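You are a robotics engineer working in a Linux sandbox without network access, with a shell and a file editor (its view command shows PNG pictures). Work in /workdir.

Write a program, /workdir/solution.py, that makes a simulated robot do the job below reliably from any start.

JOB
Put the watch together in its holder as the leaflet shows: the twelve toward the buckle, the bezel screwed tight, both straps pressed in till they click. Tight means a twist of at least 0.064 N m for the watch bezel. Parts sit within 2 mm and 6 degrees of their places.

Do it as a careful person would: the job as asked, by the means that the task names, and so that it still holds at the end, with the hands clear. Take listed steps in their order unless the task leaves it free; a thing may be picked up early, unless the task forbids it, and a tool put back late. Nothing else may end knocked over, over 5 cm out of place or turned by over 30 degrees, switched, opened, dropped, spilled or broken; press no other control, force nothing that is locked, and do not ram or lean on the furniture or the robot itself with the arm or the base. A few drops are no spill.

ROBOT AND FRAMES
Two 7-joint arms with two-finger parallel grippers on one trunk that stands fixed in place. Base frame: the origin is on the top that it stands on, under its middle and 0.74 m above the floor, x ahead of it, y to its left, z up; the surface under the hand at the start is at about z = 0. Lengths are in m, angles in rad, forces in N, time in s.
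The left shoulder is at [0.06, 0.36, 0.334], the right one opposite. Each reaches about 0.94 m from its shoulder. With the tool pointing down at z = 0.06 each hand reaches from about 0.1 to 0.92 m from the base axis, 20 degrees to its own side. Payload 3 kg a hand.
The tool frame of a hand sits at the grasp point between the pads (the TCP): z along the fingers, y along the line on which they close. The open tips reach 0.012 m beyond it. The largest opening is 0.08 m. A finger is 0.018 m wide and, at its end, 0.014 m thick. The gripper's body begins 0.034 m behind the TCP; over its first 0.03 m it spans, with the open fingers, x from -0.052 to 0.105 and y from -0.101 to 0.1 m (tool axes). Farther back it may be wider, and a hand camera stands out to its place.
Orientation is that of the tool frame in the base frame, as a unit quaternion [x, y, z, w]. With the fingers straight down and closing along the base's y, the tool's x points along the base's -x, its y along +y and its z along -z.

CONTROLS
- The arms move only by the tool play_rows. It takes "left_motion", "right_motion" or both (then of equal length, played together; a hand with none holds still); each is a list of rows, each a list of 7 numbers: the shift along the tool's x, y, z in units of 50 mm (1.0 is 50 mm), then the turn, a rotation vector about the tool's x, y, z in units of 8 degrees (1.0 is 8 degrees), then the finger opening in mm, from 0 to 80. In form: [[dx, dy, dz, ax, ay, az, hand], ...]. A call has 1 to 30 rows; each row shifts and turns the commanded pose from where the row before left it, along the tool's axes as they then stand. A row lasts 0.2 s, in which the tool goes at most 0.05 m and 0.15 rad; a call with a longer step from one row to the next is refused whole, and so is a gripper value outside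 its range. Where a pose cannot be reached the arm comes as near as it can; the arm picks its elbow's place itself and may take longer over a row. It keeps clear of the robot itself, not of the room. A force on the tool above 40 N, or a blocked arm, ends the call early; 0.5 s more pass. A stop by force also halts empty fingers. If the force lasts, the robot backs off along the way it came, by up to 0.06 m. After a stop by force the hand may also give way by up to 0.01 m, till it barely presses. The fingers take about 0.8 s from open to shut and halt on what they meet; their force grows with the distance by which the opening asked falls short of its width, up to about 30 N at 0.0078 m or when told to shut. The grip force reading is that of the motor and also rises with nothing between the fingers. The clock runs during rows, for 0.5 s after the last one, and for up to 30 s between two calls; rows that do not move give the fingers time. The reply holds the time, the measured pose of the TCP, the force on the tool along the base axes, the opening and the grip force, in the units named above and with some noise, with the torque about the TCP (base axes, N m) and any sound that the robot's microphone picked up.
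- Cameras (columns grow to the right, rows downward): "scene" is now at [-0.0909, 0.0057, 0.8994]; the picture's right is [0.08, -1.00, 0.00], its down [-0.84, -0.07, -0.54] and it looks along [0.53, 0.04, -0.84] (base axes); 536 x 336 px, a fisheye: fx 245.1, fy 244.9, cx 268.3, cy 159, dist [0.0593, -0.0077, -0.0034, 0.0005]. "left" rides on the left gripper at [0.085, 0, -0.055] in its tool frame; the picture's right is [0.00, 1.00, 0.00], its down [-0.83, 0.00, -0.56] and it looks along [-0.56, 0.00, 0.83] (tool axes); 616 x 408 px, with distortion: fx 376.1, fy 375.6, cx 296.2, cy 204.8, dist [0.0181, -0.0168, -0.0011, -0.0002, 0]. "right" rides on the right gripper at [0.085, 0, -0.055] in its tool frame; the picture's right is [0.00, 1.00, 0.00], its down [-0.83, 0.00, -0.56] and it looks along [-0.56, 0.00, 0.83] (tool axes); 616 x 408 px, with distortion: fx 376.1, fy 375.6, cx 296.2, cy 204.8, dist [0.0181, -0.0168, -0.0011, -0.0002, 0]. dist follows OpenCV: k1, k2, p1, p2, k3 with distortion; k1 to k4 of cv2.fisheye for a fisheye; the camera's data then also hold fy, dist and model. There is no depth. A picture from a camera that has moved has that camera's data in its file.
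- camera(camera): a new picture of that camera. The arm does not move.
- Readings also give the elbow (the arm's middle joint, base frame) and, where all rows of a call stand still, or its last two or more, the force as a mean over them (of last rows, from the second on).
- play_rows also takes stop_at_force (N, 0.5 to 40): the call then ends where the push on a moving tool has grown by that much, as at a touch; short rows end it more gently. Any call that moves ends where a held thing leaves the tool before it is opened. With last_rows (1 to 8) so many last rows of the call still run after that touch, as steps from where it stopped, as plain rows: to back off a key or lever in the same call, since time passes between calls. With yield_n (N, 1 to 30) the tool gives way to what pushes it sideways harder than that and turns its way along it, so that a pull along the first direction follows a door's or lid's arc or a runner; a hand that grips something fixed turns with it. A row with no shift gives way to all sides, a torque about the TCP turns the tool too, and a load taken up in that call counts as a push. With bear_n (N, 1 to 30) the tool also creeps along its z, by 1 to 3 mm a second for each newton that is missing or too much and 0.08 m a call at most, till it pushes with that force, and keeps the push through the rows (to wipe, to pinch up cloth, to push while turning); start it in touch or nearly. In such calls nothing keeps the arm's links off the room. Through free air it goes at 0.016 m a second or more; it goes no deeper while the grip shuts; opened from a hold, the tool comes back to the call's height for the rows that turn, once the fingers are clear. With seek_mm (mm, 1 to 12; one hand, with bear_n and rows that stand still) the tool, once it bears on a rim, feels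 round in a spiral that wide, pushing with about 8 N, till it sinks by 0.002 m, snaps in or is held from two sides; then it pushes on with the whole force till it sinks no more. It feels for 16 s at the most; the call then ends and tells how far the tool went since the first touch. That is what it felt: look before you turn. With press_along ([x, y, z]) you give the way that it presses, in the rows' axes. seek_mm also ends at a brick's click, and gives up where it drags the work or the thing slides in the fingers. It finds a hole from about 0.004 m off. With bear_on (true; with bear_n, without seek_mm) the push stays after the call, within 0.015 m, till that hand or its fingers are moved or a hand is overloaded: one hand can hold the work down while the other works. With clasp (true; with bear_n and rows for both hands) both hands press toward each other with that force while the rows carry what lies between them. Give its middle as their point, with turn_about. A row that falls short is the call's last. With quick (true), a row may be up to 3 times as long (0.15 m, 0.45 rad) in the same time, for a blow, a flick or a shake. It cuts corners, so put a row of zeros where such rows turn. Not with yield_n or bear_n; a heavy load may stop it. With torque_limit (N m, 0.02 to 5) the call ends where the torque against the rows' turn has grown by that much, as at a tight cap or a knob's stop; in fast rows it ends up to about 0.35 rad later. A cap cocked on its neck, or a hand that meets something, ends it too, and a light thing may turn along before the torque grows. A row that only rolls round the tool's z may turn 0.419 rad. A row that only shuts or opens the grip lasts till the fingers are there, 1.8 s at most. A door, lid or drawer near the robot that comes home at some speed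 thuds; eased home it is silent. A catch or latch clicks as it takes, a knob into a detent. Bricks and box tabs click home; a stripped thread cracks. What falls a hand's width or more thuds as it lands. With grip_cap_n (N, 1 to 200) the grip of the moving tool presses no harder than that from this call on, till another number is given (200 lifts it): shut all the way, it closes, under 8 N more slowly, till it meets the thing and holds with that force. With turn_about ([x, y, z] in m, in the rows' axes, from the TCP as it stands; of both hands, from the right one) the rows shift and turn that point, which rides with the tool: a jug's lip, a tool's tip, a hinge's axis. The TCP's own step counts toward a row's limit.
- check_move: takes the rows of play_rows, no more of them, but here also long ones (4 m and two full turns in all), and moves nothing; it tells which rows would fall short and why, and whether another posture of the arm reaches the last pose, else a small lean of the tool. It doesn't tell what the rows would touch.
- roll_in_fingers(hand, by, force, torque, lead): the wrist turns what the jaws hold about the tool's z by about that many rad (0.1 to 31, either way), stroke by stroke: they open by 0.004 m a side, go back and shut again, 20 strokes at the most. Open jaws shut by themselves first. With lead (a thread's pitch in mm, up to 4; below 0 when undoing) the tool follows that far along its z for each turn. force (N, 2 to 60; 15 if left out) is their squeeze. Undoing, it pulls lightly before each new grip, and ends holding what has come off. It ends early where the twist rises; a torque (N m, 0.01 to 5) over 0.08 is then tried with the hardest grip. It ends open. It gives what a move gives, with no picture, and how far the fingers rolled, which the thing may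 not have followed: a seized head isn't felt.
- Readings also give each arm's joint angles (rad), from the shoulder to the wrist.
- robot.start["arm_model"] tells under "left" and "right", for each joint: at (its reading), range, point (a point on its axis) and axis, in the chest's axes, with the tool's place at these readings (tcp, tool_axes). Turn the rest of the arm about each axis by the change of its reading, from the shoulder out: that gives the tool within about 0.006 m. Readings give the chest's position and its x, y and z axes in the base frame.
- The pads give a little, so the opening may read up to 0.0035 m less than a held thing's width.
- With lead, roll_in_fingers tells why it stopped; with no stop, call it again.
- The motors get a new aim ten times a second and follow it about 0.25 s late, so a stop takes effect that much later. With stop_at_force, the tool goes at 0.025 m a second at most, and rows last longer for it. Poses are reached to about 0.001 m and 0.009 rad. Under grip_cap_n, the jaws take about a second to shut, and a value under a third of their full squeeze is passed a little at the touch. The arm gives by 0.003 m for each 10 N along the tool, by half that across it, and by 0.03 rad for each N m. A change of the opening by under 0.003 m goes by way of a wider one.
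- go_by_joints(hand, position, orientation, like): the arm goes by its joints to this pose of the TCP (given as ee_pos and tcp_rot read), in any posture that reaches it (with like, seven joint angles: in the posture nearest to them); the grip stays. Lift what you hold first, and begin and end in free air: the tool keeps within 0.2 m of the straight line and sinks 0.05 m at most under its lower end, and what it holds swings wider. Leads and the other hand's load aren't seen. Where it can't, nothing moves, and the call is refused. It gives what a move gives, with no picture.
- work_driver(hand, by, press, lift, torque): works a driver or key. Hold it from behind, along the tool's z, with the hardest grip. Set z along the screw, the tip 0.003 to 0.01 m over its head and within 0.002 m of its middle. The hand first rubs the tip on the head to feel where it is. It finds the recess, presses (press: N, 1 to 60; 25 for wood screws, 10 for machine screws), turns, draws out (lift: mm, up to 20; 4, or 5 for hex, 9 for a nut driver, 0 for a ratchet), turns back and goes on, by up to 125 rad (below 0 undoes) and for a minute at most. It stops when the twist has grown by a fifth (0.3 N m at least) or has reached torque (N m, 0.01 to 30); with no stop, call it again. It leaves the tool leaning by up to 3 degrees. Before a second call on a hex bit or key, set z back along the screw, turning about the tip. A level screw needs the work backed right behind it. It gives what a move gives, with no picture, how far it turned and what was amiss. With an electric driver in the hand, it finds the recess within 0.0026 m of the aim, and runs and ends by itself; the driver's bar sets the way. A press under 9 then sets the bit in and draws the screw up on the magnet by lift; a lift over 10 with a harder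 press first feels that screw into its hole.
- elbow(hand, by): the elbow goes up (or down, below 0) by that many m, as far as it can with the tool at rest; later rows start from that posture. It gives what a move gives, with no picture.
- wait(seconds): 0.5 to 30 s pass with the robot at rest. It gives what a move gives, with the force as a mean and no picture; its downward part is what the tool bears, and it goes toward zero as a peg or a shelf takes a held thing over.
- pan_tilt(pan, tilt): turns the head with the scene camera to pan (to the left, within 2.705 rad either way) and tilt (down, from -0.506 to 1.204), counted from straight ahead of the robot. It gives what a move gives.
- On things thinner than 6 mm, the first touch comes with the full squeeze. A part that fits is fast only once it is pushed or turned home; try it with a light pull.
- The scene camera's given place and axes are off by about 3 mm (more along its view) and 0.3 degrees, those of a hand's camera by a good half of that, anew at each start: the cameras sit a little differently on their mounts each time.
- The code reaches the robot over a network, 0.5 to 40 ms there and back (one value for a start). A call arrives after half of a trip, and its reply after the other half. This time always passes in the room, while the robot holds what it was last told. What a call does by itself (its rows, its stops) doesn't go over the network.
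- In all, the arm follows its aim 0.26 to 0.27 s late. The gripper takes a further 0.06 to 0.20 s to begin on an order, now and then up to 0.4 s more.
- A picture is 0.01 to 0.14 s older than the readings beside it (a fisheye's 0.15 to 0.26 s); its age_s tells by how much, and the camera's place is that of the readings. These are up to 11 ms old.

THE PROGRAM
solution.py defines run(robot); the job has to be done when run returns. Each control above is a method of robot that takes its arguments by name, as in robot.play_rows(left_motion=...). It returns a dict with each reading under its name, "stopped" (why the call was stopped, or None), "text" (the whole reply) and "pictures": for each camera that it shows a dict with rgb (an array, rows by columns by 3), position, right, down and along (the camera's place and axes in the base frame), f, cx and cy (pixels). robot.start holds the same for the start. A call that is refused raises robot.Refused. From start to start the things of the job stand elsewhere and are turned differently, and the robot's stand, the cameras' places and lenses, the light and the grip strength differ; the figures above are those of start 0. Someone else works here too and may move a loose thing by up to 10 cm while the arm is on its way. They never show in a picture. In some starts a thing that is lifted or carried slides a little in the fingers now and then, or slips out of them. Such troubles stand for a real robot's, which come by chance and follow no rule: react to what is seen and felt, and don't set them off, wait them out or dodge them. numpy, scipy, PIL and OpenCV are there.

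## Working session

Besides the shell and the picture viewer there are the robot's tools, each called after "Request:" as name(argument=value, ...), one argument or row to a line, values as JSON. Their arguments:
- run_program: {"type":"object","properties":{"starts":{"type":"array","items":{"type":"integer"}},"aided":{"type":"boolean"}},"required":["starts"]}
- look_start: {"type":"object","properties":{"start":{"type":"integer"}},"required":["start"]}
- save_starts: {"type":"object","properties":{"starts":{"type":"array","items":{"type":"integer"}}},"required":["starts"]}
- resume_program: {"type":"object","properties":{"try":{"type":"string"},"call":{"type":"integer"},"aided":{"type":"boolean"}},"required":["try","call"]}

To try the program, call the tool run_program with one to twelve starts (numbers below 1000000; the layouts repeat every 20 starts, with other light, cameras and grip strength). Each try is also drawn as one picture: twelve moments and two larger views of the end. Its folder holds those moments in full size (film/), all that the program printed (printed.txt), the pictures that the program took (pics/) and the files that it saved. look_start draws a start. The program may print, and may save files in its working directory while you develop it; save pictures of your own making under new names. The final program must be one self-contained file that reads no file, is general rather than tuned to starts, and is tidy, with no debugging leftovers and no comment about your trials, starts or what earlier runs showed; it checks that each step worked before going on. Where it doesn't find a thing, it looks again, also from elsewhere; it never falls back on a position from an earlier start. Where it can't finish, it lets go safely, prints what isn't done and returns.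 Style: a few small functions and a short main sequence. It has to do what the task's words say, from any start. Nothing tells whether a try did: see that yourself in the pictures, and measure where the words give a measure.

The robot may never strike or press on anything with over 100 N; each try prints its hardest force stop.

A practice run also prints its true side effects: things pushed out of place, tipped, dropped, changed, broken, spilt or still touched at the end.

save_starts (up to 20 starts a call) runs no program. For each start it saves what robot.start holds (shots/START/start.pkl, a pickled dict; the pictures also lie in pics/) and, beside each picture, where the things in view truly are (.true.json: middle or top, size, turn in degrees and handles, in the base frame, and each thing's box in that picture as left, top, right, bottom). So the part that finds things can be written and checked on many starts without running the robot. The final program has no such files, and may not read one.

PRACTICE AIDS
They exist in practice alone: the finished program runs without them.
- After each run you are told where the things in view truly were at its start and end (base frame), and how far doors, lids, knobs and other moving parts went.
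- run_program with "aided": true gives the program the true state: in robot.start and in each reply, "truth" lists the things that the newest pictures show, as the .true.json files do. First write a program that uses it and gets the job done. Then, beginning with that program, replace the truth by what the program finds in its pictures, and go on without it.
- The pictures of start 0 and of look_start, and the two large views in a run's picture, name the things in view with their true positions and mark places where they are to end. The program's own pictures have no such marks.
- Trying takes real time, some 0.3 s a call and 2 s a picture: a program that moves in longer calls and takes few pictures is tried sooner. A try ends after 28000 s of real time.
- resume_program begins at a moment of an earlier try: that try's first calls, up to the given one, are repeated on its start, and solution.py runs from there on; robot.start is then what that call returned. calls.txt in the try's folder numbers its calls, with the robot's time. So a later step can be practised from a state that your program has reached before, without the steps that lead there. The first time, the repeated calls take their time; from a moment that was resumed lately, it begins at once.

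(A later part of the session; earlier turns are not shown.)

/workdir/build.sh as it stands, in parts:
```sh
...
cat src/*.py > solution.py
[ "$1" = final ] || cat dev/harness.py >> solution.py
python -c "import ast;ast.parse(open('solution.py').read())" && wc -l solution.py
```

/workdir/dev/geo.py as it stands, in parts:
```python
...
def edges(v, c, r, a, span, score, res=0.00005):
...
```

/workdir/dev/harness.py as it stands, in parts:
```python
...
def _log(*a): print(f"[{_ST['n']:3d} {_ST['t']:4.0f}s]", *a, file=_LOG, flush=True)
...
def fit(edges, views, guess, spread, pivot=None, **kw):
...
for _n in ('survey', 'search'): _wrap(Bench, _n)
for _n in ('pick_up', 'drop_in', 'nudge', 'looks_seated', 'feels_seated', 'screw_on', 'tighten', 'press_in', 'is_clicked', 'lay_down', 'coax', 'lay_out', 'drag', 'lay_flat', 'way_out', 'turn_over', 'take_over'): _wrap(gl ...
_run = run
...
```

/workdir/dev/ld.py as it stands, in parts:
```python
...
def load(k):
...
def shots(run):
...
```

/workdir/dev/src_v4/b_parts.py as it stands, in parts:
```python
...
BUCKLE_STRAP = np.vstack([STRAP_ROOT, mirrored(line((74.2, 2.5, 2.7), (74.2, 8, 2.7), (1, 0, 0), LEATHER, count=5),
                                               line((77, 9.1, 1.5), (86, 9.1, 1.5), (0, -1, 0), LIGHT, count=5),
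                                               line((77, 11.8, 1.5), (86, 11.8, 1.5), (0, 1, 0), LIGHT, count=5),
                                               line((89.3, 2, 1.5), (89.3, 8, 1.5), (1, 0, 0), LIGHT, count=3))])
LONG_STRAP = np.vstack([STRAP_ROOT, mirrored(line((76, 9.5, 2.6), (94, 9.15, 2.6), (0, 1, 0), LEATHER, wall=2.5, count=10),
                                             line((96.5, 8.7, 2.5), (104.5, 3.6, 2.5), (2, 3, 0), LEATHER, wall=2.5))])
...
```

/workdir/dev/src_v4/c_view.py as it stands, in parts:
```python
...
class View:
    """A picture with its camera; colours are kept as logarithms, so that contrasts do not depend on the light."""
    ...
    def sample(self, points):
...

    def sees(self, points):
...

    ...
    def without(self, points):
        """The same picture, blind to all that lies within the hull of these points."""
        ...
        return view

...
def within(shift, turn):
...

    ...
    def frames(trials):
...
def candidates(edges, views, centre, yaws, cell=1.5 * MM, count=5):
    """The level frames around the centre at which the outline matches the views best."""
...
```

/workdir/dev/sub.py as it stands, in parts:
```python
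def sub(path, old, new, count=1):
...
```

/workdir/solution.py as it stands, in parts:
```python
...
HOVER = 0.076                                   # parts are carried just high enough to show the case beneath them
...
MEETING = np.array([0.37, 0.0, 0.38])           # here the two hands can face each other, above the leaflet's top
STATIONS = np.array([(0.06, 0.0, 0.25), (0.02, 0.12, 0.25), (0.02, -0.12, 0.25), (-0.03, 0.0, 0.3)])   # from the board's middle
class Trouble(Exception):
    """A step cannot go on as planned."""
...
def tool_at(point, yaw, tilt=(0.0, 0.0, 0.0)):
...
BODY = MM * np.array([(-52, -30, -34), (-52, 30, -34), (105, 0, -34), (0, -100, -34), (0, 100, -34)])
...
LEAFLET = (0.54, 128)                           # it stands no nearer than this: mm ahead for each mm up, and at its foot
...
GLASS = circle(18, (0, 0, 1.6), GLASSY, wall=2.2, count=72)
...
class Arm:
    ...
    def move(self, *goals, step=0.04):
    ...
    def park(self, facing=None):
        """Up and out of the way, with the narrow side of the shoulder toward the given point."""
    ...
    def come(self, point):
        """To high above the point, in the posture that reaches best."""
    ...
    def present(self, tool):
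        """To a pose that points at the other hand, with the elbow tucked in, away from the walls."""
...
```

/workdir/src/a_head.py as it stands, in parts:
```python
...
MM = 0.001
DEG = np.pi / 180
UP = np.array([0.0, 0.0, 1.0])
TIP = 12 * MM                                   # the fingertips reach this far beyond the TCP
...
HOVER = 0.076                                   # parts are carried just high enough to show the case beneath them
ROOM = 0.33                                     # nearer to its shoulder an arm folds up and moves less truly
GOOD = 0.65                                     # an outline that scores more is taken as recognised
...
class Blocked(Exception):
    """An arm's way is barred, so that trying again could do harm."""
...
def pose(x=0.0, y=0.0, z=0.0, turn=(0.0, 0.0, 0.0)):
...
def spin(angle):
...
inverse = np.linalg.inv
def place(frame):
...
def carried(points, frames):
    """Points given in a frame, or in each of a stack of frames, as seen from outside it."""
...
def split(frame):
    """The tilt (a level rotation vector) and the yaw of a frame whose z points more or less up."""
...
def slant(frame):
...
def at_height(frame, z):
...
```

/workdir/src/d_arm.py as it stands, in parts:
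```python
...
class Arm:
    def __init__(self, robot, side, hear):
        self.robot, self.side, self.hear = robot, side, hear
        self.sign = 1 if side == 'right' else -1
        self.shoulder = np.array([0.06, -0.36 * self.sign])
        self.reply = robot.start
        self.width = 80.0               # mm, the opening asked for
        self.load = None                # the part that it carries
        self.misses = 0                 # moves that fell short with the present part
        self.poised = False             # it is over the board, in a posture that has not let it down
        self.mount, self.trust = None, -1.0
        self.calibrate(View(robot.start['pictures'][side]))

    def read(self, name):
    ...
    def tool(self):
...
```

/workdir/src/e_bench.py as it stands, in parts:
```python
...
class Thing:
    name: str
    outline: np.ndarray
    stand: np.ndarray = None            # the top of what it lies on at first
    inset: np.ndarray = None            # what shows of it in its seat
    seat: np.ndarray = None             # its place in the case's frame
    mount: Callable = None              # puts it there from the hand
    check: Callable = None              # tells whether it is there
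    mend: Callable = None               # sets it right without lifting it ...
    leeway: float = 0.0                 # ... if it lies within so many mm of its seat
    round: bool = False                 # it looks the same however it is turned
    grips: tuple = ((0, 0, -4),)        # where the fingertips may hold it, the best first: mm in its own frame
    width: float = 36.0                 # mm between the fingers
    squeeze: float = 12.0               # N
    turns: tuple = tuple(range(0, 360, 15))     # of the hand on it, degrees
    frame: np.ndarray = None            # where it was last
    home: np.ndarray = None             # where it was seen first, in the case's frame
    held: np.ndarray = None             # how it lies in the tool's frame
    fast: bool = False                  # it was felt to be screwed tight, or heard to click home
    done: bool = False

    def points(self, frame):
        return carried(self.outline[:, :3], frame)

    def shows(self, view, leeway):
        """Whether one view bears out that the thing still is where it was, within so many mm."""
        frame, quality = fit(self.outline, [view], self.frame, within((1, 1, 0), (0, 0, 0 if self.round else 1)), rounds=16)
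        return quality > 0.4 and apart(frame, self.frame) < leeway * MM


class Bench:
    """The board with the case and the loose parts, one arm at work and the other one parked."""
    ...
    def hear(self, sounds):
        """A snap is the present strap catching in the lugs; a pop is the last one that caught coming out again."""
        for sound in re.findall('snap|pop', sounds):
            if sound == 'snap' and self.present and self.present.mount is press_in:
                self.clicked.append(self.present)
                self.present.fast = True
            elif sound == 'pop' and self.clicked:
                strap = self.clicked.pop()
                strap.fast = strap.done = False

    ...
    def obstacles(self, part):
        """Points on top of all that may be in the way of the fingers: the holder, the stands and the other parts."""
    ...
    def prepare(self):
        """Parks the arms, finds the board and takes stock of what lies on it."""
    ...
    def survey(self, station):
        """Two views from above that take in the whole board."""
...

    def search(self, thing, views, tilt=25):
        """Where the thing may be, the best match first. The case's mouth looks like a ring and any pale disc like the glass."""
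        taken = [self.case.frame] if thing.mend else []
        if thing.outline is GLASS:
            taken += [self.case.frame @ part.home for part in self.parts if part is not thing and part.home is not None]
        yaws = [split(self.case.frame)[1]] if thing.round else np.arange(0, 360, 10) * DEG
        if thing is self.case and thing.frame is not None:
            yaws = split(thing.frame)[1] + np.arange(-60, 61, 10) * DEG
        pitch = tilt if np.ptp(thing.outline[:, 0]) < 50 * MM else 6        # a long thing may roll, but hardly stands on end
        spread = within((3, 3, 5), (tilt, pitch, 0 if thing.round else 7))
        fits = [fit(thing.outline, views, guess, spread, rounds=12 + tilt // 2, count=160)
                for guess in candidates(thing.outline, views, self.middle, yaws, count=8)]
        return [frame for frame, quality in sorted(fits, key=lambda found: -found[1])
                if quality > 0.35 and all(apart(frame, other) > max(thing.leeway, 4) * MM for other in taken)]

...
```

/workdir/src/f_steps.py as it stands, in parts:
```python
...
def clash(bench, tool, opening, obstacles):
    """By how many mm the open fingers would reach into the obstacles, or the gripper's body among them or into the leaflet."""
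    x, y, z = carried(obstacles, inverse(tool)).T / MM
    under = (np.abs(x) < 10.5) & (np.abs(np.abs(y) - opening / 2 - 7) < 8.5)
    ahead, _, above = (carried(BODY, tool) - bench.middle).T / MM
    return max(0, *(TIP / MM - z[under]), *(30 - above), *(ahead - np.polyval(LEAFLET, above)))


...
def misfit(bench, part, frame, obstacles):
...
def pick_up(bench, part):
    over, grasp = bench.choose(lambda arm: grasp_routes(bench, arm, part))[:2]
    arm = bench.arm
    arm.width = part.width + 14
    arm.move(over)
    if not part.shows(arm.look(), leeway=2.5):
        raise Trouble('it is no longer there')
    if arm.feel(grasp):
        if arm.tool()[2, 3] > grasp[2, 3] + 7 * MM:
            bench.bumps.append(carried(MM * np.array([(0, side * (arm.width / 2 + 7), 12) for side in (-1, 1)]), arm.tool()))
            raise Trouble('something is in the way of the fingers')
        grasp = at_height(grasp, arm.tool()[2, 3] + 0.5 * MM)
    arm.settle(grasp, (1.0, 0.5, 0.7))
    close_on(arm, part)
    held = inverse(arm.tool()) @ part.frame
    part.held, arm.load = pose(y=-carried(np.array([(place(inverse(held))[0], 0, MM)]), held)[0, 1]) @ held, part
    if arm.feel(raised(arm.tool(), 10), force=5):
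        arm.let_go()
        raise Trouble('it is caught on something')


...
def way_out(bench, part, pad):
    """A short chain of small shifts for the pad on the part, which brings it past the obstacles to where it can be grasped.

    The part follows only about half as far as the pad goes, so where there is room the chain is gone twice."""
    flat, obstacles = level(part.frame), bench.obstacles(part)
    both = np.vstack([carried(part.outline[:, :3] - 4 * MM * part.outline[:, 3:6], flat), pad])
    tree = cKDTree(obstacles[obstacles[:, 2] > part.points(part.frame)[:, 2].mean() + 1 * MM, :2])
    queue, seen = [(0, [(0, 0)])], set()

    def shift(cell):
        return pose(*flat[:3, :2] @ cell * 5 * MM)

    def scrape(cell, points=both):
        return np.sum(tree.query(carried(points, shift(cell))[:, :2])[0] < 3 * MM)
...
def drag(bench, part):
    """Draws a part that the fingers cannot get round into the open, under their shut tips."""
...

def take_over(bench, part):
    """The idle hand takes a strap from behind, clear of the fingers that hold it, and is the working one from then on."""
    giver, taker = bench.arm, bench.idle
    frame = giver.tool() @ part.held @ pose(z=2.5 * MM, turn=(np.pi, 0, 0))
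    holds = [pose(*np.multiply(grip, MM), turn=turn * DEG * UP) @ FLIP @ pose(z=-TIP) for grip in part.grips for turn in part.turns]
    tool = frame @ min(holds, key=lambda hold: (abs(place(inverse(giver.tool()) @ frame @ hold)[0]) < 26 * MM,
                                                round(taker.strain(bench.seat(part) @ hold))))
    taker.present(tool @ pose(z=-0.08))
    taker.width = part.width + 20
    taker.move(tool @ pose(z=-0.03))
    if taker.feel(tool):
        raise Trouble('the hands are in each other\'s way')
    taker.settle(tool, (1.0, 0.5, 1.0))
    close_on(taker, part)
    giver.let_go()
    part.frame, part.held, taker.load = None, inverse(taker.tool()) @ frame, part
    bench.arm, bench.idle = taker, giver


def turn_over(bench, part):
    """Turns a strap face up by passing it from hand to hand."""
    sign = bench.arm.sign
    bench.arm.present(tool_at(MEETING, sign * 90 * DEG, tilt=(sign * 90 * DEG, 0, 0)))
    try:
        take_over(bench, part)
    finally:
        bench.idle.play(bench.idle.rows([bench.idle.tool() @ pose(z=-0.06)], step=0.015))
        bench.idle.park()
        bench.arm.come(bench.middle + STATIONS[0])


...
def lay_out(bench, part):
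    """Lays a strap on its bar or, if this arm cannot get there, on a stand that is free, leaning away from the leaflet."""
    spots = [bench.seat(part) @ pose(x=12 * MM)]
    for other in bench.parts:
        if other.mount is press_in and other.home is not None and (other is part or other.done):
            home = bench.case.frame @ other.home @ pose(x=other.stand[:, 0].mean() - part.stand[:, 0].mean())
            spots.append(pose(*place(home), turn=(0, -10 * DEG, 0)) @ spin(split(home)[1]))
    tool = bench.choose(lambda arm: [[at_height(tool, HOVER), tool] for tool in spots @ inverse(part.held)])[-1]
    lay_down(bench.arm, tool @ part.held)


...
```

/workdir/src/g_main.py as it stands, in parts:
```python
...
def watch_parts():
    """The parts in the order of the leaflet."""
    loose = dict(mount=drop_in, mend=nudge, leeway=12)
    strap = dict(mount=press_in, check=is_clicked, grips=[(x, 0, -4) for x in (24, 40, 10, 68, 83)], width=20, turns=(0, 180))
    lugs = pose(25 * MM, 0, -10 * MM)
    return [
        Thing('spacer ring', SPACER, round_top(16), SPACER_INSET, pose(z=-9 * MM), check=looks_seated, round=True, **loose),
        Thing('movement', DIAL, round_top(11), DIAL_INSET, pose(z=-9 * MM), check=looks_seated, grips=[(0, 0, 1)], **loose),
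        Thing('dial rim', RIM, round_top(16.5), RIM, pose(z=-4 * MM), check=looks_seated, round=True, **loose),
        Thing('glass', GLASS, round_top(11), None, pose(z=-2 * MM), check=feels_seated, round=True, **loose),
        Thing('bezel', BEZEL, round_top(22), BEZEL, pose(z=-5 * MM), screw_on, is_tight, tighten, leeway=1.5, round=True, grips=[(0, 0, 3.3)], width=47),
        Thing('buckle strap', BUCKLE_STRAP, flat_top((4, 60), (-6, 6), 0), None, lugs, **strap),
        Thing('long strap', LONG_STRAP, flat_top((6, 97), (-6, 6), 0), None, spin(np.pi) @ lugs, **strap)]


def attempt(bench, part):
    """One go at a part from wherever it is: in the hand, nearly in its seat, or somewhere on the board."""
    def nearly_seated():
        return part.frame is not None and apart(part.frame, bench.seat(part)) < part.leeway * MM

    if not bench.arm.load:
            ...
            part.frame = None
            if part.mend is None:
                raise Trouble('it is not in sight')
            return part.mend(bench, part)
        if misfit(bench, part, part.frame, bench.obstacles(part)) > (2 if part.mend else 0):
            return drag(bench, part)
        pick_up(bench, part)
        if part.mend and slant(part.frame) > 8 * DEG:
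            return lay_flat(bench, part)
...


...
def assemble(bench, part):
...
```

```bash
cd /workdir; grep -v CHECK runs/057_start80/log.txt | awk -F'[][ ]+' '$2>=300' | grep "truth\|> pick\|> lay_out\|> survey" | cut -c1-120 | head -40; cat > dev/t61.py <<'E'
import glob,re
import numpy as np
Q=[]
for f in sorted(glob.glob('/workdir/runs/0[3-9]*/log.txt')):
    L=open(f).read().split('\n')
    for i,l in enumerate(L):
        if ('> pick_up' in l or '> drag' in l) and 'strap' in l and 'fit' in L[i-1]:
            Q.append((float(re.search(r' q=(\S+)',L[i-1]).group(1)),f.split('/')[3],L[i-1][:90]))
Q.sort(); print(len(Q)); print(*Q[:25],sep='\n'); print(np.percentile([q[0] for q in Q],[10,25,50,75]))
E
python dev/t61.py
```

```text
[300  429s] > survey
[311  448s] > pick_up buckle strap
[316  461s]         truth long watch strap [368. 111.  23. -92.   0.]
[317  462s]         truth long watch strap [367. 111.  33. -92.   0.]
[317  462s] > lay_out buckle strap
[319  464s]         truth long watch strap [367. 112.  70. -92.   0.]
[320  470s]         truth long watch strap [237. -90.  71.  89.   3.]
[321  475s]         truth long watch strap [236. -89.  36.  90.   4.]
[322  476s]         truth long watch strap [222. -88.  19.  89.  58.]
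[344  498s] > survey
[350  506s] > survey
[358  524s] > survey
[376  559s] > survey
[397  587s] > survey
[408  606s] > survey
[422  632s] > survey
[431  646s] > survey
[451  674s] > survey
[462  694s] > survey
[476  720s] > survey
[490  746s] > survey
[501  767s] > survey
[512  786s] > survey
[526  812s] > survey
[540  838s] > survey
[551  858s] > survey
[562  878s] > survey
[576  903s] > survey
[590  928s] > survey
[611  955s] > survey
[617  963s] > survey
[630  993s] > survey
[649 1021s] > survey
[670 1048s] > survey
[681 1066s] > survey
[695 1092s] > survey
[714 1122s] > survey
[730 1145s] > survey
[741 1165s] > survey
[755 1193s] > survey
341
(0.67, '030_start21', '[237  320s]   fit BUCKLE_STRAP [379.  -65.8  15.3  -0.4  40.3 -90.9] q=0.67 moved [-0.6  0')
(0.67, '057_start80', '[311  448s]   fit BUCKLE_STRAP [365.7  58.6  22.2  -2.    1.3  87.7] q=0.67 moved [-2.8  2')
(0.68, '030_start21', '[217  304s]   fit BUCKLE_STRAP [378.8 -65.8  14.3  -1.   39.7 -91.1] q=0.68 moved [ 12.8  ')
(0.68, '030_start21', '[259  337s]   fit BUCKLE_STRAP [379.1 -66.1  14.4  -0.8  39.3 -91.1] q=0.68 moved [-0.2 -0')
(0.69, '030_start21', '[227  312s]   fit BUCKLE_STRAP [379.6 -65.9  13.7  -1.   38.8 -91.4] q=0.69 moved [ 0.8 -0')
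(0.69, '030_start21', '[248  329s]   fit BUCKLE_STRAP [379.3 -66.1  13.7  -0.8  38.8 -91.3] q=0.69 moved [ 0.3 -0')
(0.7, '043_start40', '[417  627s]   fit BUCKLE_STRAP [238.2 -22.1  31.5  -0.6  -0.1 -90.5] q=0.70 moved [-0.2  0')
(0.7, '043_start40', '[569  813s]   fit BUCKLE_STRAP [238.  -18.1  31.9  -0.5   0.2 -91.6] q=0.70 moved [-0.5  0')
(0.7, '043_start40', '[596  845s]   fit BUCKLE_STRAP [236.2 -19.3  31.4  -0.6   0.3 -87.5] q=0.70 moved [-0.6 -0')
(0.71, '043_start40', '[479  710s]   fit BUCKLE_STRAP [239.5 -21.4  32.3   1.    0.7 -93.3] q=0.71 moved [ 0.3 -0')
(0.72, '043_start40', '[620  877s]   fit BUCKLE_STRAP [238.  -19.7  32.4   1.    0.8 -91.8] q=0.72 moved [-0.4 -1')
(0.72, '043_start40', '[703  968s]   fit BUCKLE_STRAP [234.6 -17.8  31.5  -0.7   0.1 -89.6] q=0.72 moved [ -0.2  ')
(0.75, '037_start11', '[252  338s]   fit BUCKLE_STRAP [383.5  34.1  12.4  -4.1  15.1 -92.2] q=0.75 moved [ 16.7  ')
(0.75, '037_start11', '[348  429s]   fit BUCKLE_STRAP [383.6  34.3  12.4  -3.9  15.6 -92.4] q=0.75 moved [ 0.  -0')
(0.76, '032_start25', '[210  698s]   fit BUCKLE_STRAP [134.4  66.1  30.4   0.3  -0.5  90.5] q=0.76 moved [-0.1  0')
(0.76, '037_start11', '[284  368s]   fit BUCKLE_STRAP [383.8  34.5  11.7  -3.7  15.1 -92. ] q=0.76 moved [ 0.1  0')
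(0.76, '037_start11', '[300  383s]   fit BUCKLE_STRAP [383.9  34.6  12.2  -3.4  15.3 -91.9] q=0.76 moved [ 0.1  0')
(0.76, '037_start11', '[316  399s]   fit BUCKLE_STRAP [383.9  34.8  11.7  -3.5  15.4 -92.1] q=0.76 moved [ 0.1  0')
(0.76, '037_start11', '[332  414s]   fit BUCKLE_STRAP [383.6  34.7  12.2  -3.6  15.9 -92.1] q=0.76 moved [-0.3 -0')
(0.77, '037_start11', '[268  354s]   fit BUCKLE_STRAP [383.7  34.5  12.   -3.9  14.6 -92.2] q=0.77 moved [ 0.1  0')
(0.78, '032_start25', '[ 74  503s]   fit BUCKLE_STRAP [136.3  73.1  30.9   0.   -0.5  87.8] q=0.78 moved [-0.3  0')
(0.78, '032_start25', '[175  657s]   fit BUCKLE_STRAP [135.2  64.1  30.6   0.3  -0.1  90.2] q=0.78 moved [-0.1 -0')
(0.79, '043_start40', '[683  949s]   fit BUCKLE_STRAP [235.  -20.   31.9   0.5   1.1 -89.8] q=0.79 moved [ 0.2 -0')
(0.8, '032_start25', '[ 98  539s]   fit BUCKLE_STRAP [136.   74.1  31.6  -1.1  -0.4  90.2] q=0.80 moved [-0.1  1')
(0.8, '033_start25', '[ 58  463s]   fit BUCKLE_STRAP [137.5  15.7  30.7   0.2   0.7 -91.4] q=0.80 moved [-0.  -0')
[0.83 0.91 0.93 0.95]
```

```bash
cd /workdir/dev; cat > t62.py <<'E'
from ld import *
S,view=shots('057_start80')
P=[i for i,s in enumerate(S) if 'pic' in s]
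def V(*ns): return [view(min(P,key=lambda i:abs(S[i]['n']-n))) for n in ns]
print([(S[i]['n'], (place(S[i]['tool'])*1000).round().tolist()) for i in P if 280<S[i]['n']<345])
old_ag=View.agreement
def agreement(self, edges, frames, reach):
    points, normals, wall, contrast = edges[:, :3], edges[:, 3:6], edges[:, 6], edges[:, 7:]
    camera = place(inverse(frames[0]) @ self.frame)
    rays = camera - points; rays /= np.linalg.norm(rays,axis=1,keepdims=True)
    across = normals - rays*np.sum(rays*normals,axis=1,keepdims=True); across/=np.linalg.norm(across,axis=1,keepdims=True)
    feet = points - np.outer(wall * (across[:,2] < 0), UP)
    shown = self.sees(carried(points, frames[:1]))[0]
    if not shown.any(): return np.zeros((len(frames), 0))
    reach = max(reach, np.linalg.norm(camera) / self.picture['f'])
    inside, outside = (self.sample(carried(spots[shown], frames)) for spots in (points - reach * across, feet + reach * across))
    return np.tanh(np.sum((inside - outside) * contrast[shown], axis=-1))
mid=np.array([0.2875,0,0])
for ag in (old_ag,agreement):
  View.agreement=ag
  for E,views in ((BUCKLE_STRAP,V(288,290)),(BUCKLE_STRAP,V(293,295)),(BUCKLE_STRAP,V(304,306)),(LONG_STRAP,V(327,329)),(LONG_STRAP,V(348,350))):
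    t0=time.time(); C=candidates(E,views,mid,np.arange(0,360,10)*DEG,count=8); out=[]
    for g in C:
        for roll in (0,60,-60):
            c=pose(*E[:,:3].mean(0)); 
            g2=g@pose(turn=(roll*DEG,0,0))
            if roll: g2=at_height(g2,0.018)
            f,q=fit(E,views,g2,within((3,3 if not roll else 6,5),(25,6,7)),rounds=24,count=160)
            out.append((round(float(q),2),roll,(place(f@c)*1000).round().tolist(),round(slant(f)/DEG),round(np.arctan2(f[1,0],f[0,0])/DEG)))
    out.sort(reverse=True); print(ag.__name__, round(time.time()-t0),*out[:5],sep='\n    ')
E
python t62.py
```

```text
[(283, [184.0, -20.0, 89.0]), (285, [285.0, -19.0, 90.0]), (288, [200.0, -108.0, 90.0]), (290, [302.0, -107.0, 90.0]), (293, [215.0, -94.0, 90.0]), (295, [316.0, -92.0, 91.0]), (298, [227.0, -110.0, 89.0]), (300, [329.0, -111.0, 91.0]), (304, [347.0, 66.0, 250.0]), (306, [347.0, -55.0, 250.0]), (309, [259.0, 82.0, 89.0]), (311, [362.0, 84.0, 90.0]), (314, [365.0, 81.0, 76.0]), (327, [184.0, -19.0, 91.0]), (329, [286.0, -20.0, 89.0]), (332, [185.0, -104.0, 90.0]), (334, [286.0, -104.0, 89.0]), (337, [214.0, -93.0, 91.0]), (339, [315.0, -92.0, 90.0]), (342, [178.0, -85.0, 90.0]), (344, [277.0, -84.0, 90.0])]
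agreement
    10
    (0.4, 60, [271.0, -81.0, 21.0], 93, -143)
    (0.39, 60, [287.0, -69.0, 21.0], 68, 39)
    (0.38, 0, [265.0, -72.0, 36.0], 22, -142)
    (0.38, -60, [287.0, -69.0, 20.0], 92, 37)
    (0.38, -60, [287.0, -69.0, 19.0], 92, 37)
agreement
    9
    (0.44, 60, [271.0, -80.0, 22.0], 97, -142)
    (0.44, 60, [271.0, -80.0, 22.0], 97, -142)
    (0.38, 0, [265.0, -73.0, 36.0], 23, -142)
    (0.38, -60, [287.0, -67.0, 21.0], 91, 37)
    (0.38, -60, [287.0, -68.0, 21.0], 93, 38)
agreement
    9
    (0.55, -60, [367.0, 104.0, 29.0], 5, 91)
    (0.54, 0, [367.0, 104.0, 27.0], 4, 92)
    (0.53, 60, [366.0, 104.0, 24.0], 21, 93)
    (0.51, 60, [367.0, 108.0, 23.0], 15, -92)
    (0.51, 60, [365.0, 119.0, 18.0], 16, -90)
agreement
    8
    (0.76, 60, [267.0, -84.0, 20.0], 87, -142)
    (0.66, 0, [263.0, -81.0, 25.0], 13, -133)
    (0.65, -60, [263.0, -81.0, 25.0], 13, -133)
    (0.64, 0, [223.0, -90.0, 16.0], 49, 91)
    (0.64, -60, [223.0, -90.0, 16.0], 49, 91)
agreement
    9
    (0.55, -60, [266.0, -84.0, 21.0], 75, -140)
    (0.54, -60, [218.0, -93.0, 16.0], 132, -94)
    (0.53, 0, [273.0, -83.0, 35.0], 43, 40)
    (0.52, 0, [271.0, -84.0, 34.0], 43, 40)
    (0.52, 0, [246.0, -93.0, 5.0], 38, 37)
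agreement
    10
    (0.53, -60, [271.0, -81.0, 21.0], 87, -140)
    (0.48, 60, [271.0, -80.0, 21.0], 93, -143)
    (0.48, 60, [271.0, -81.0, 20.0], 94, -143)
    (0.46, 60, [287.0, -67.0, 27.0], 69, 40)
    (0.44, -60, [287.0, -69.0, 18.0], 93, 37)
agreement
    10
    (0.55, -60, [271.0, -81.0, 21.0], 87, -140)
    (0.49, 60, [271.0, -80.0, 23.0], 97, -142)
    (0.49, 60, [271.0, -80.0, 22.0], 97, -142)
    (0.43, 60, [287.0, -67.0, 26.0], 70, 41)
    (0.43, 60, [287.0, -67.0, 26.0], 70, 41)
agreement
    11
    (0.55, -60, [367.0, 104.0, 29.0], 7, 91)
    (0.54, 60, [368.0, 104.0, 28.0], 25, 91)
    (0.54, 0, [366.0, 104.0, 24.0], 3, 93)
    (0.53, 60, [366.0, 118.0, 22.0], 21, -89)
    (0.52, 60, [367.0, 108.0, 26.0], 17, -91)
agreement
    10
    (0.87, -60, [268.0, -85.0, 20.0], 90, -140)
    (0.8, 60, [266.0, -84.0, 20.0], 88, -142)
    (0.73, 0, [262.0, -80.0, 34.0], 30, -138)
    (0.68, 0, [223.0, -90.0, 16.0], 51, 91)
    (0.68, -60, [223.0, -90.0, 16.0], 51, 91)
agreement
    10
    (0.65, 60, [222.0, -88.0, 20.0], 63, -90)
    (0.65, -60, [224.0, -88.0, 20.0], 117, -91)
    (0.64, 0, [214.0, -94.0, 9.0], 45, -90)
    (0.63, -60, [266.0, -84.0, 22.0], 76, -140)
    (0.59, 0, [273.0, -82.0, 35.0], 46, 40)
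```

```bash
cd /workdir/dev; cat > t63.py <<'E'
from ld import *
S,view=shots('057_start80')
P=[i for i,s in enumerate(S) if 'pic' in s]
hi=[i for i in P if place(S[i]['tool'])[2]>0.2 and S[i]['n']>300]
mid=np.array([0.2875,0,0])
def blank(views,E,f): return [v.without(carried(E[:,:3]+4*MM*E[:,3:6],f)) for v in views]
LONG0=pose(0.367,0.0575,0.021)@spin(np.pi/2); LONG1=pose(0.223,-0.143,0.016)@spin(np.pi/2)@pose(turn=(51*DEG,0,0))
BUCK=pose(0.306,-0.052,0.020)@spin(-142*DEG)@pose(turn=(np.pi/2,0,0))
for k in range(0,12,2):
  views=[view(i) for i in hi[k:k+2]]
  for E,vs in ((BUCKLE_STRAP,blank(views,LONG_STRAP,LONG0 if k==0 else LONG1)),(LONG_STRAP,blank(views,BUCKLE_STRAP,BUCK)))[:1+(k>0)]:
    C=candidates(E,vs,mid,np.arange(0,360,10)*DEG,count=8); out=[]
    for g in C:
        for roll in (60,-60):
            c=pose(*E[:,:3].mean(0)); 
            f,q=fit(E,vs,g@pose(turn=(roll*DEG,0,0)),within((3,3,5),(25,6,7)),rounds=24,count=160)
            out.append((round(float(q),2),roll,(place(f@c)*1000).round().tolist(),round(slant(f)/DEG),round(np.arctan2(f[1,0],f[0,0])/DEG)))
    out.sort(reverse=True); print(S[hi[k]]['n'], 'buckle' if E is BUCKLE_STRAP else 'long',*out[:4],sep='  ')
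E
python t63.py
```

```text
304  buckle  (0.43, -60, [271.0, -81.0, 22.0], 75, -138)  (0.35, 60, [286.0, -67.0, 22.0], 74, 40)  (0.35, 60, [276.0, -81.0, 38.0], 44, -139)  (0.28, -60, [286.0, -66.0, 24.0], 77, 40)
348  buckle  (0.53, -60, [270.0, -80.0, 22.0], 76, -141)  (0.42, 60, [270.0, -82.0, 23.0], 96, -143)  (0.37, -60, [403.0, -64.0, 40.0], 61, -89)  (0.34, 60, [406.0, -66.0, 43.0], 14, -90)
348  long  (0.54, -60, [225.0, -88.0, 25.0], 132, -95)  (0.53, -60, [249.0, -90.0, 3.0], 42, 38)  (0.52, 60, [218.0, -90.0, 12.0], 114, 91)  (0.49, -60, [218.0, -90.0, 14.0], 42, 91)
356  buckle  (0.23, 60, [206.0, 31.0, 40.0], 61, -88)  (0.23, 60, [204.0, 80.0, 38.0], 60, -92)  (0.23, -60, [204.0, 104.0, 38.0], 60, 92)  (0.21, -60, [248.0, -15.0, 31.0], 16, -84)
356  long  (0.49, 60, [238.0, -67.0, 46.0], 50, -87)  (0.44, 60, [201.0, 141.0, 33.0], 61, -99)  (0.44, 60, [180.0, -74.0, 3.0], 61, -89)  (0.43, -60, [246.0, -67.0, 44.0], 63, -89)
364  buckle  (0.55, -60, [270.0, -80.0, 21.0], 78, -140)  (0.45, 60, [272.0, -83.0, 30.0], 28, -145)  (0.37, 60, [286.0, -67.0, 21.0], 77, 40)  (0.35, 60, [285.0, -67.0, 16.0], 77, 40)
364  long  (0.57, 60, [216.0, -90.0, 6.0], 107, 95)  (0.57, -60, [214.0, -90.0, 5.0], 47, 97)  (0.56, 60, [225.0, -89.0, 21.0], 107, 87)  (0.55, -60, [226.0, -86.0, 23.0], 108, -89)
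380  buckle  (0.47, -60, [285.0, -67.0, 21.0], 72, 39)  (0.46, 60, [289.0, -67.0, 24.0], 66, 40)  (0.44, -60, [269.0, -79.0, 25.0], 83, -142)  (0.42, 60, [268.0, -83.0, 20.0], 92, -143)
380  long  (0.66, -60, [262.0, -84.0, 21.0], 70, 38)  (0.65, 60, [224.0, -87.0, 19.0], 87, 89)  (0.64, 60, [220.0, -87.0, 13.0], 48, -90)  (0.64, 60, [219.0, -92.0, 4.0], 86, 92)
401  buckle  (0.52, -60, [270.0, -80.0, 21.0], 76, -141)  (0.4, 60, [269.0, -82.0, 19.0], 95, -144)  (0.34, 60, [287.0, -67.0, 20.0], 75, 40)  (0.29, -60, [286.0, -67.0, 23.0], 77, 40)
401  long  (0.54, -60, [249.0, -89.0, 2.0], 43, 38)  (0.51, -60, [226.0, -86.0, 24.0], 117, -92)  (0.5, 60, [219.0, -90.0, 12.0], 114, 90)  (0.47, -60, [241.0, -67.0, 43.0], 115, -87)
```

```bash
cd /workdir; cp -r src dev/src_v5; cat dev/sub.py; cat dev/exp_turn.py; cat > dev/e1.py <<'E'
from sub import sub
sub('src/e_bench.py', """    def points(self, frame):
        return carried(self.outline[:, :3], frame)
""", """    @property
    def is_strap(self):
        return self.mount is press_in

    def points(self, frame, margin=0.0):
        return carried(self.outline[:, :3] + margin * self.outline[:, 3:6], frame)
""")
sub('src/e_bench.py', "self.present and self.present.mount is press_in", "self.present and self.present.is_strap")
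sub('src/e_bench.py', '''    def search(self, thing, views, tilt=25):
        """Where the thing may be, the best match first. The case's mouth looks like a ring and any pale disc like the glass."""
        taken = [self.case.frame] if thing.mend else []
        if thing.outline is GLASS:
            taken += [self.case.frame @ part.home for part in self.parts if part is not thing and part.home is not None]
''', '''    def search(self, thing, views, tilt=25, rolls=(0,)):
        """Where the thing may be, the best match first.

        Look-alikes are left out: the case's mouth for a ring, the pale stands for the glass, one strap for the other."""
        taken = [self.case.frame] if thing.leeway else []
        for other in self.parts:
            if other is not thing and thing.outline is GLASS and other.home is not None:
                taken.append(self.case.frame @ other.home)
            if other is not thing and thing.is_strap and other.is_strap and other.frame is not None:
                views = [view.without(other.points(other.frame, margin=4 * MM)) for view in views]
''')
sub('src/e_bench.py', '''        fits = [fit(thing.outline, views, guess, spread, rounds=12 + tilt // 2, count=160)
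                for guess in candidates(thing.outline, views, self.middle, yaws, count=8)]
''', '''        fits = [fit(thing.outline, views, guess @ pose(turn=(roll * DEG, 0, 0)), spread, rounds=12 + tilt // 2, count=160)
                for guess in candidates(thing.outline, views, self.middle, yaws, count=8) for roll in rolls]
''')
sub('src/f_steps.py', "carried(part.outline[:, :3] - 4 * MM * part.outline[:, 3:6], flat)", "part.points(flat, margin=-4 * MM)")
sub('src/f_steps.py', "if other.mount is press_in and", "if other.is_strap and")
sub('src/f_steps.py', '''def take_over(bench, part):''', '''def topple(bench, part):
    """A strap that stands on its edge shows too little of itself to be recognised. The best match for that is drawn over."""
    found = bench.search(part, bench.survey(STATIONS[0]), rolls=(-60, 60))
    if not found:
        raise Trouble('it is not in sight')
    part.frame = found[0]
    drag(bench, part)


def take_over(bench, part):''')
sub('src/g_main.py', "strap = dict(mount=press_in, check=is_clicked, grips", "strap = dict(mount=press_in, check=is_clicked, mend=topple, grips")
sub('src/g_main.py', """            if part.mend is None:
                raise Trouble('it is not in sight')
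""", "")
sub('src/g_main.py', "> (2 if part.mend else 0)", "> (0 if part.is_strap else 2)")
sub('src/g_main.py', "if part.mend and slant", "if not part.is_strap and slant")
sub('src/f_steps.py', """    sign = bench.arm.sign
    bench.arm.present(""", """    sign = bench.arm.sign
    bench.arm.come(MEETING)
    bench.arm.present(""")
E
cd dev; python e1.py; cd ..; ./build.sh
cat > dev/exp_reach.py <<'E'

# ======== experiment: how near to the shoulders the hands may go
def run(robot):
    bench = Bench(robot, watch_parts())
    bench.arm.park(); bench.idle.park()
    arm = bench.arm
    arm.come(np.array([0.34, 0.1, 0]))
    arm.move(tool_at((0.33, 0.1, 0.15), 90 * DEG))
    arm.width = 34.0
    for yaw in (90, 135, 180, 225, 270, 45, 0):
        print('yaw', yaw)
        for y in (0.0, 0.1, 0.2, 0.26, 0.32, 0.38):
            lo, hi = 0.06, 0.38
            for _ in range(5):
                x = (lo + hi) / 2
                t = tool_at((x, y, 0.021), yaw * DEG)
                rows = arm.rows([tool_at((0.33, y, 0.15), yaw * DEG), at_height(t, HOVER), t], step=0.15, turn=0.6)
                text = robot.check_move(right_motion=rows)['text']
                if 'every row is in reach' in text: hi = x
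                else: lo, why = x, text
            print('  y', y, 'x >', round(hi, 3), why[why.find('('):][:50])
E
cat dev/exp_reach.py >> solution.py
```

```text
def sub(path, old, new, count=1):
    path = path if path.startswith('/') else '/workdir/' + path
    s = open(path).read(); assert old in s, (path, old); open(path, 'w').write(s.replace(old, new, count))

# ======== experiment: turn a strap face down, then let the program put it right
def _run(robot):
    parts = watch_parts(); bench = Bench(robot, parts); bench.prepare()
    for part in parts[5:]:
        bench.present = part
        for k in range(4):
            with noted(part):
                if not bench.arm.load: bench.locate(part); pick_up(bench, part)
                turn_over(bench, part)
                break
        assemble(bench, part)
    bench.arm.park()
    print([(p.name, p.fast, p.done) for p in parts[5:]])
1153 solution.py
```

Request:
run_program(
  starts=[94],
  aided=true,
)

```text
start 94: the program ran to its end; ended at 10 s after 214 calls; force stops 0; side effects: none; picture: runs/058_start94/film.png
truly, at the start (base frame, m): watch movement middle [0.303, 0.3, 0.026], turned -115.0 degrees; watch bezel middle [0.243, 0.032, 0.027], turned -90.0 degrees; buckle strap middle [0.367, 0.087, 0.024], turned -90.0 degrees; long watch strap middle [0.367, 0.311, 0.023], turned -90.0 degrees; watch leaflet middle [0.53, 0.145, 0.133], turned -86.0 degrees
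truly, at the end (base frame, m): movement spacer ring middle [0.243, 0.365, 0.025], turned -90.0 degrees; watch movement middle [0.303, 0.3, 0.026], turned -115.0 degrees; dial rim middle [0.303, 0.1, 0.024], turned -90.0 degrees; watch glass middle [0.313, 0.2, 0.024], turned -90.0 degrees; watch bezel middle [0.243, 0.032, 0.027], turned -90.0 degrees; buckle strap middle [0.367, 0.087, 0.024], turned -90.0 degrees; long watch strap middle [0.367, 0.311, 0.023], turned -90.0 degrees; open watch case middle [0.236, 0.2, 0.035], turned -90.0 degrees; watch board middle [0.288, 0.2, 0.018], turned -90.0 degrees; watch leaflet middle [0.53, 0.145, 0.133], turned -86.0 degrees; pink polishing cloth middle [0.341, -0.284, 0.04]; cloth basket middle [0.423, -0.3, 0.04], turned -90.0 degrees
135
  y 0.0 x > 0.1 (row 5: the arm would meet the robot's body; short
  y 0.1 x > 0.1 (row 5: the arm would meet the robot's body; short
  y 0.2 x > 0.13 (row 4: the arm would meet the other arm; short by
  y 0.26 x > 0.19 (row 4: the arm would meet the robot's body; short
  y 0.32 x > 0.22 (row 4: the arm would meet the robot's body; short
  y 0.38 x > 0.24 (row 3: the arm would meet the robot's body; short
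yaw 180
  y 0.0 x > 0.09 (row 6: the arm would meet the robot's body; short
  y 0.1 x > 0.07 (row 6: the arm would meet the robot's body; short
  y 0.2 x > 0.17 (row 6: the arm would meet the robot's body; short
  y 0.26 x > 0.2 (row 6: the arm would meet the robot's body; short
  y 0.32 x > 0.22 (row 4: the arm would meet the robot's body; short
  y 0.38 x > 0.23 (row 4: the arm would meet the other arm; short by
yaw 225
  y 0.0 x > 0.09 (row 7: the arm would meet the robot's body; short
  y 0.1 x > 0.07 (row 7: the arm would meet the robot's body; short
  y 0.2 x > 0.2 (row 7: the arm would meet the robot's body; short
  y 0.26 x > 0.24 (row 5: the arm would meet the robot's body; short
  y 0.32 x > 0.25 (row 6: the arm would meet the robot's body; short
  y 0.38 x > 0.23 (row 5: the arm would meet the other arm; short by
yaw 270
  y 0.0 x > 0.14 (row 9: the arm would meet the robot's body; short
  y 0.1 x > 0.07 (row 9: the arm would meet the robot's body; short
  y 0.2 x > 0.17 (row 8: the arm would meet the robot's body; short
  y 0.26 x > 0.23 (row 7: the arm would meet the robot's body; short
  y 0.32 x > 0.26 (row 7: the arm would meet the robot's body; short
  y 0.38 x > 0.27 (row 8: the arm would meet the robot's body; short
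yaw 45
  y 0.0 x > 0.1 (row 5: the arm would meet the robot's body; short
  y 0.1 x > 0.1 (row 5: the arm would meet the robot's body; short
  y 0.2 x > 0.2 (row 5: the arm would meet the robot's body; short
  y 0.26 x > 0.24 (row 3: the arm would meet the robot's body; short
  y 0.32 x > 0.25 (row 3: the arm would meet the robot's body; short
  y 0.38 x > 0.24 (row 3: the arm would meet the robot's body; short
yaw 0
  y 0.0 x > 0.15 (row 6: the arm would meet the robot's body; short
  y 0.1 x > 0.08 (row 6: the arm would meet the robot's body; short
  y 0.2 x > 0.16 (row 5: the arm would meet the robot's body; short
  y 0.26 x > 0.23 (row 5: the arm would meet the robot's body; short
  y 0.32 x > 0.27 (row 4: the arm would meet the robot's body; short
  y 0.38 x > 0.28 (row 4: the arm would meet the robot's body; short
```

```bash
cd /workdir/dev; cat > e2.py <<'E'
from sub import sub
sub('src/f_steps.py', '''    """By how many mm the open fingers would reach into the obstacles, or the gripper's body among them or into the leaflet."""
    x, y, z = carried(obstacles, inverse(tool)).T / MM
    under = (np.abs(x) < 10.5) & (np.abs(np.abs(y) - opening / 2 - 7) < 8.5)
    ahead, _, above = (carried(BODY, tool) - bench.middle).T / MM
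    return max(0, *(TIP / MM - z[under]), *(30 - above), *(ahead - np.polyval(LEAFLET, above)))
''', '''    """By how many mm the open fingers would reach into the obstacles, or the gripper's body into them, the leaflet or a shoulder."""
    x, y, z = carried(obstacles, inverse(tool)).T / MM
    depth, out = TIP / MM - z, np.abs(y) - opening / 2
    under = (np.abs(x) < 10.5) & (-1.5 < out) & (out < 15.5 + 0.15 * depth)
    body = carried(BODY, tool)
    ahead, _, above = (body - bench.middle).T / MM
    gaps = np.linalg.norm(np.abs(body[:, :2]) - SHOULDER, axis=1) / MM
    return max(0, *depth[under], *(30 - above), *(ahead - np.polyval(LEAFLET, above)), *(105 - gaps))
''')
sub('src/a_head.py', "ROOM = 0.33 ", "SHOULDER = np.array([0.06, 0.36])               # the left one\nROOM = 0.33 ")
sub('src/d_arm.py', "np.array([0.06, -0.36 * self.sign])", "SHOULDER * (1, -self.sign)")
sub('src/f_steps.py', "grasp[2, 3] + 7 * MM:", "grasp[2, 3] + 4.5 * MM:")
sub('src/f_steps.py', "arm.tool()[2, 3] + 0.5 * MM)", "arm.tool()[2, 3] + 1 * MM)")
sub('src/e_bench.py', "    fast: bool = False ", "    missed: int = 0                     # tries in a row to pick it up from where it lies\n    fast: bool = False ")
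sub('src/g_main.py', """        if misfit(bench, part, part.frame, bench.obstacles(part)) > (0 if part.is_strap else 2):
            return drag(bench, part)
        pick_up(bench, part)
""", """        part.missed += 1
        if part.missed % 4 == 0 or misfit(bench, part, part.frame, bench.obstacles(part)) > (0 if part.is_strap else 2):
            return drag(bench, part)
        pick_up(bench, part)
        part.missed = 0
""")
sub('dev/harness.py', "'turn_over', 'take_over')", "'turn_over', 'take_over', 'topple')")
E
python e2.py; cd ..; cat > dev/exp_edge.py <<'E'

# ======== experiment: straps only; the first lay-out of each lands off the side of its bar
_lay_down0, _N, _T0 = lay_down, {}, _time.time()
def lay_down(arm, frame):
    if 'rnd' not in _ST: _ST['rnd'] = np.random.default_rng(int(arm.robot.start['pictures']['scene']['rgb'].sum()))
    name = arm.load.name
    if name not in _N:
        _N[name] = 1
        off = _ST['rnd'].uniform(7.5, 12) * _ST['rnd'].choice([-1, 1])
        frame = frame @ pose(x=8 * MM, y=off * MM, z=4 * MM)
        _log('DROP', name, off); print('DROP', name, off)
    return _lay_down0(arm, frame)
_play = Arm.play
def _play2(self, rows, rest=1, **options):
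    if _time.time() - _T0 > 1500: raise Blocked('experiment timed out')
    return _play(self, rows, rest, **options)
Arm.play = _play2
def _run(robot):
    parts = watch_parts(); bench = Bench(robot, parts); bench.prepare()
    try:
        for part in 2 * parts[5:]:
            if not part.done: assemble(bench, part)
    except (Trouble, Blocked, robot.Refused) as e: print('Stopped', e)
    print([(p.name, p.fast, p.done) for p in parts[5:]])
E
./build.sh; cat dev/exp_edge.py >> solution.py
```

```text
1160 solution.py
```

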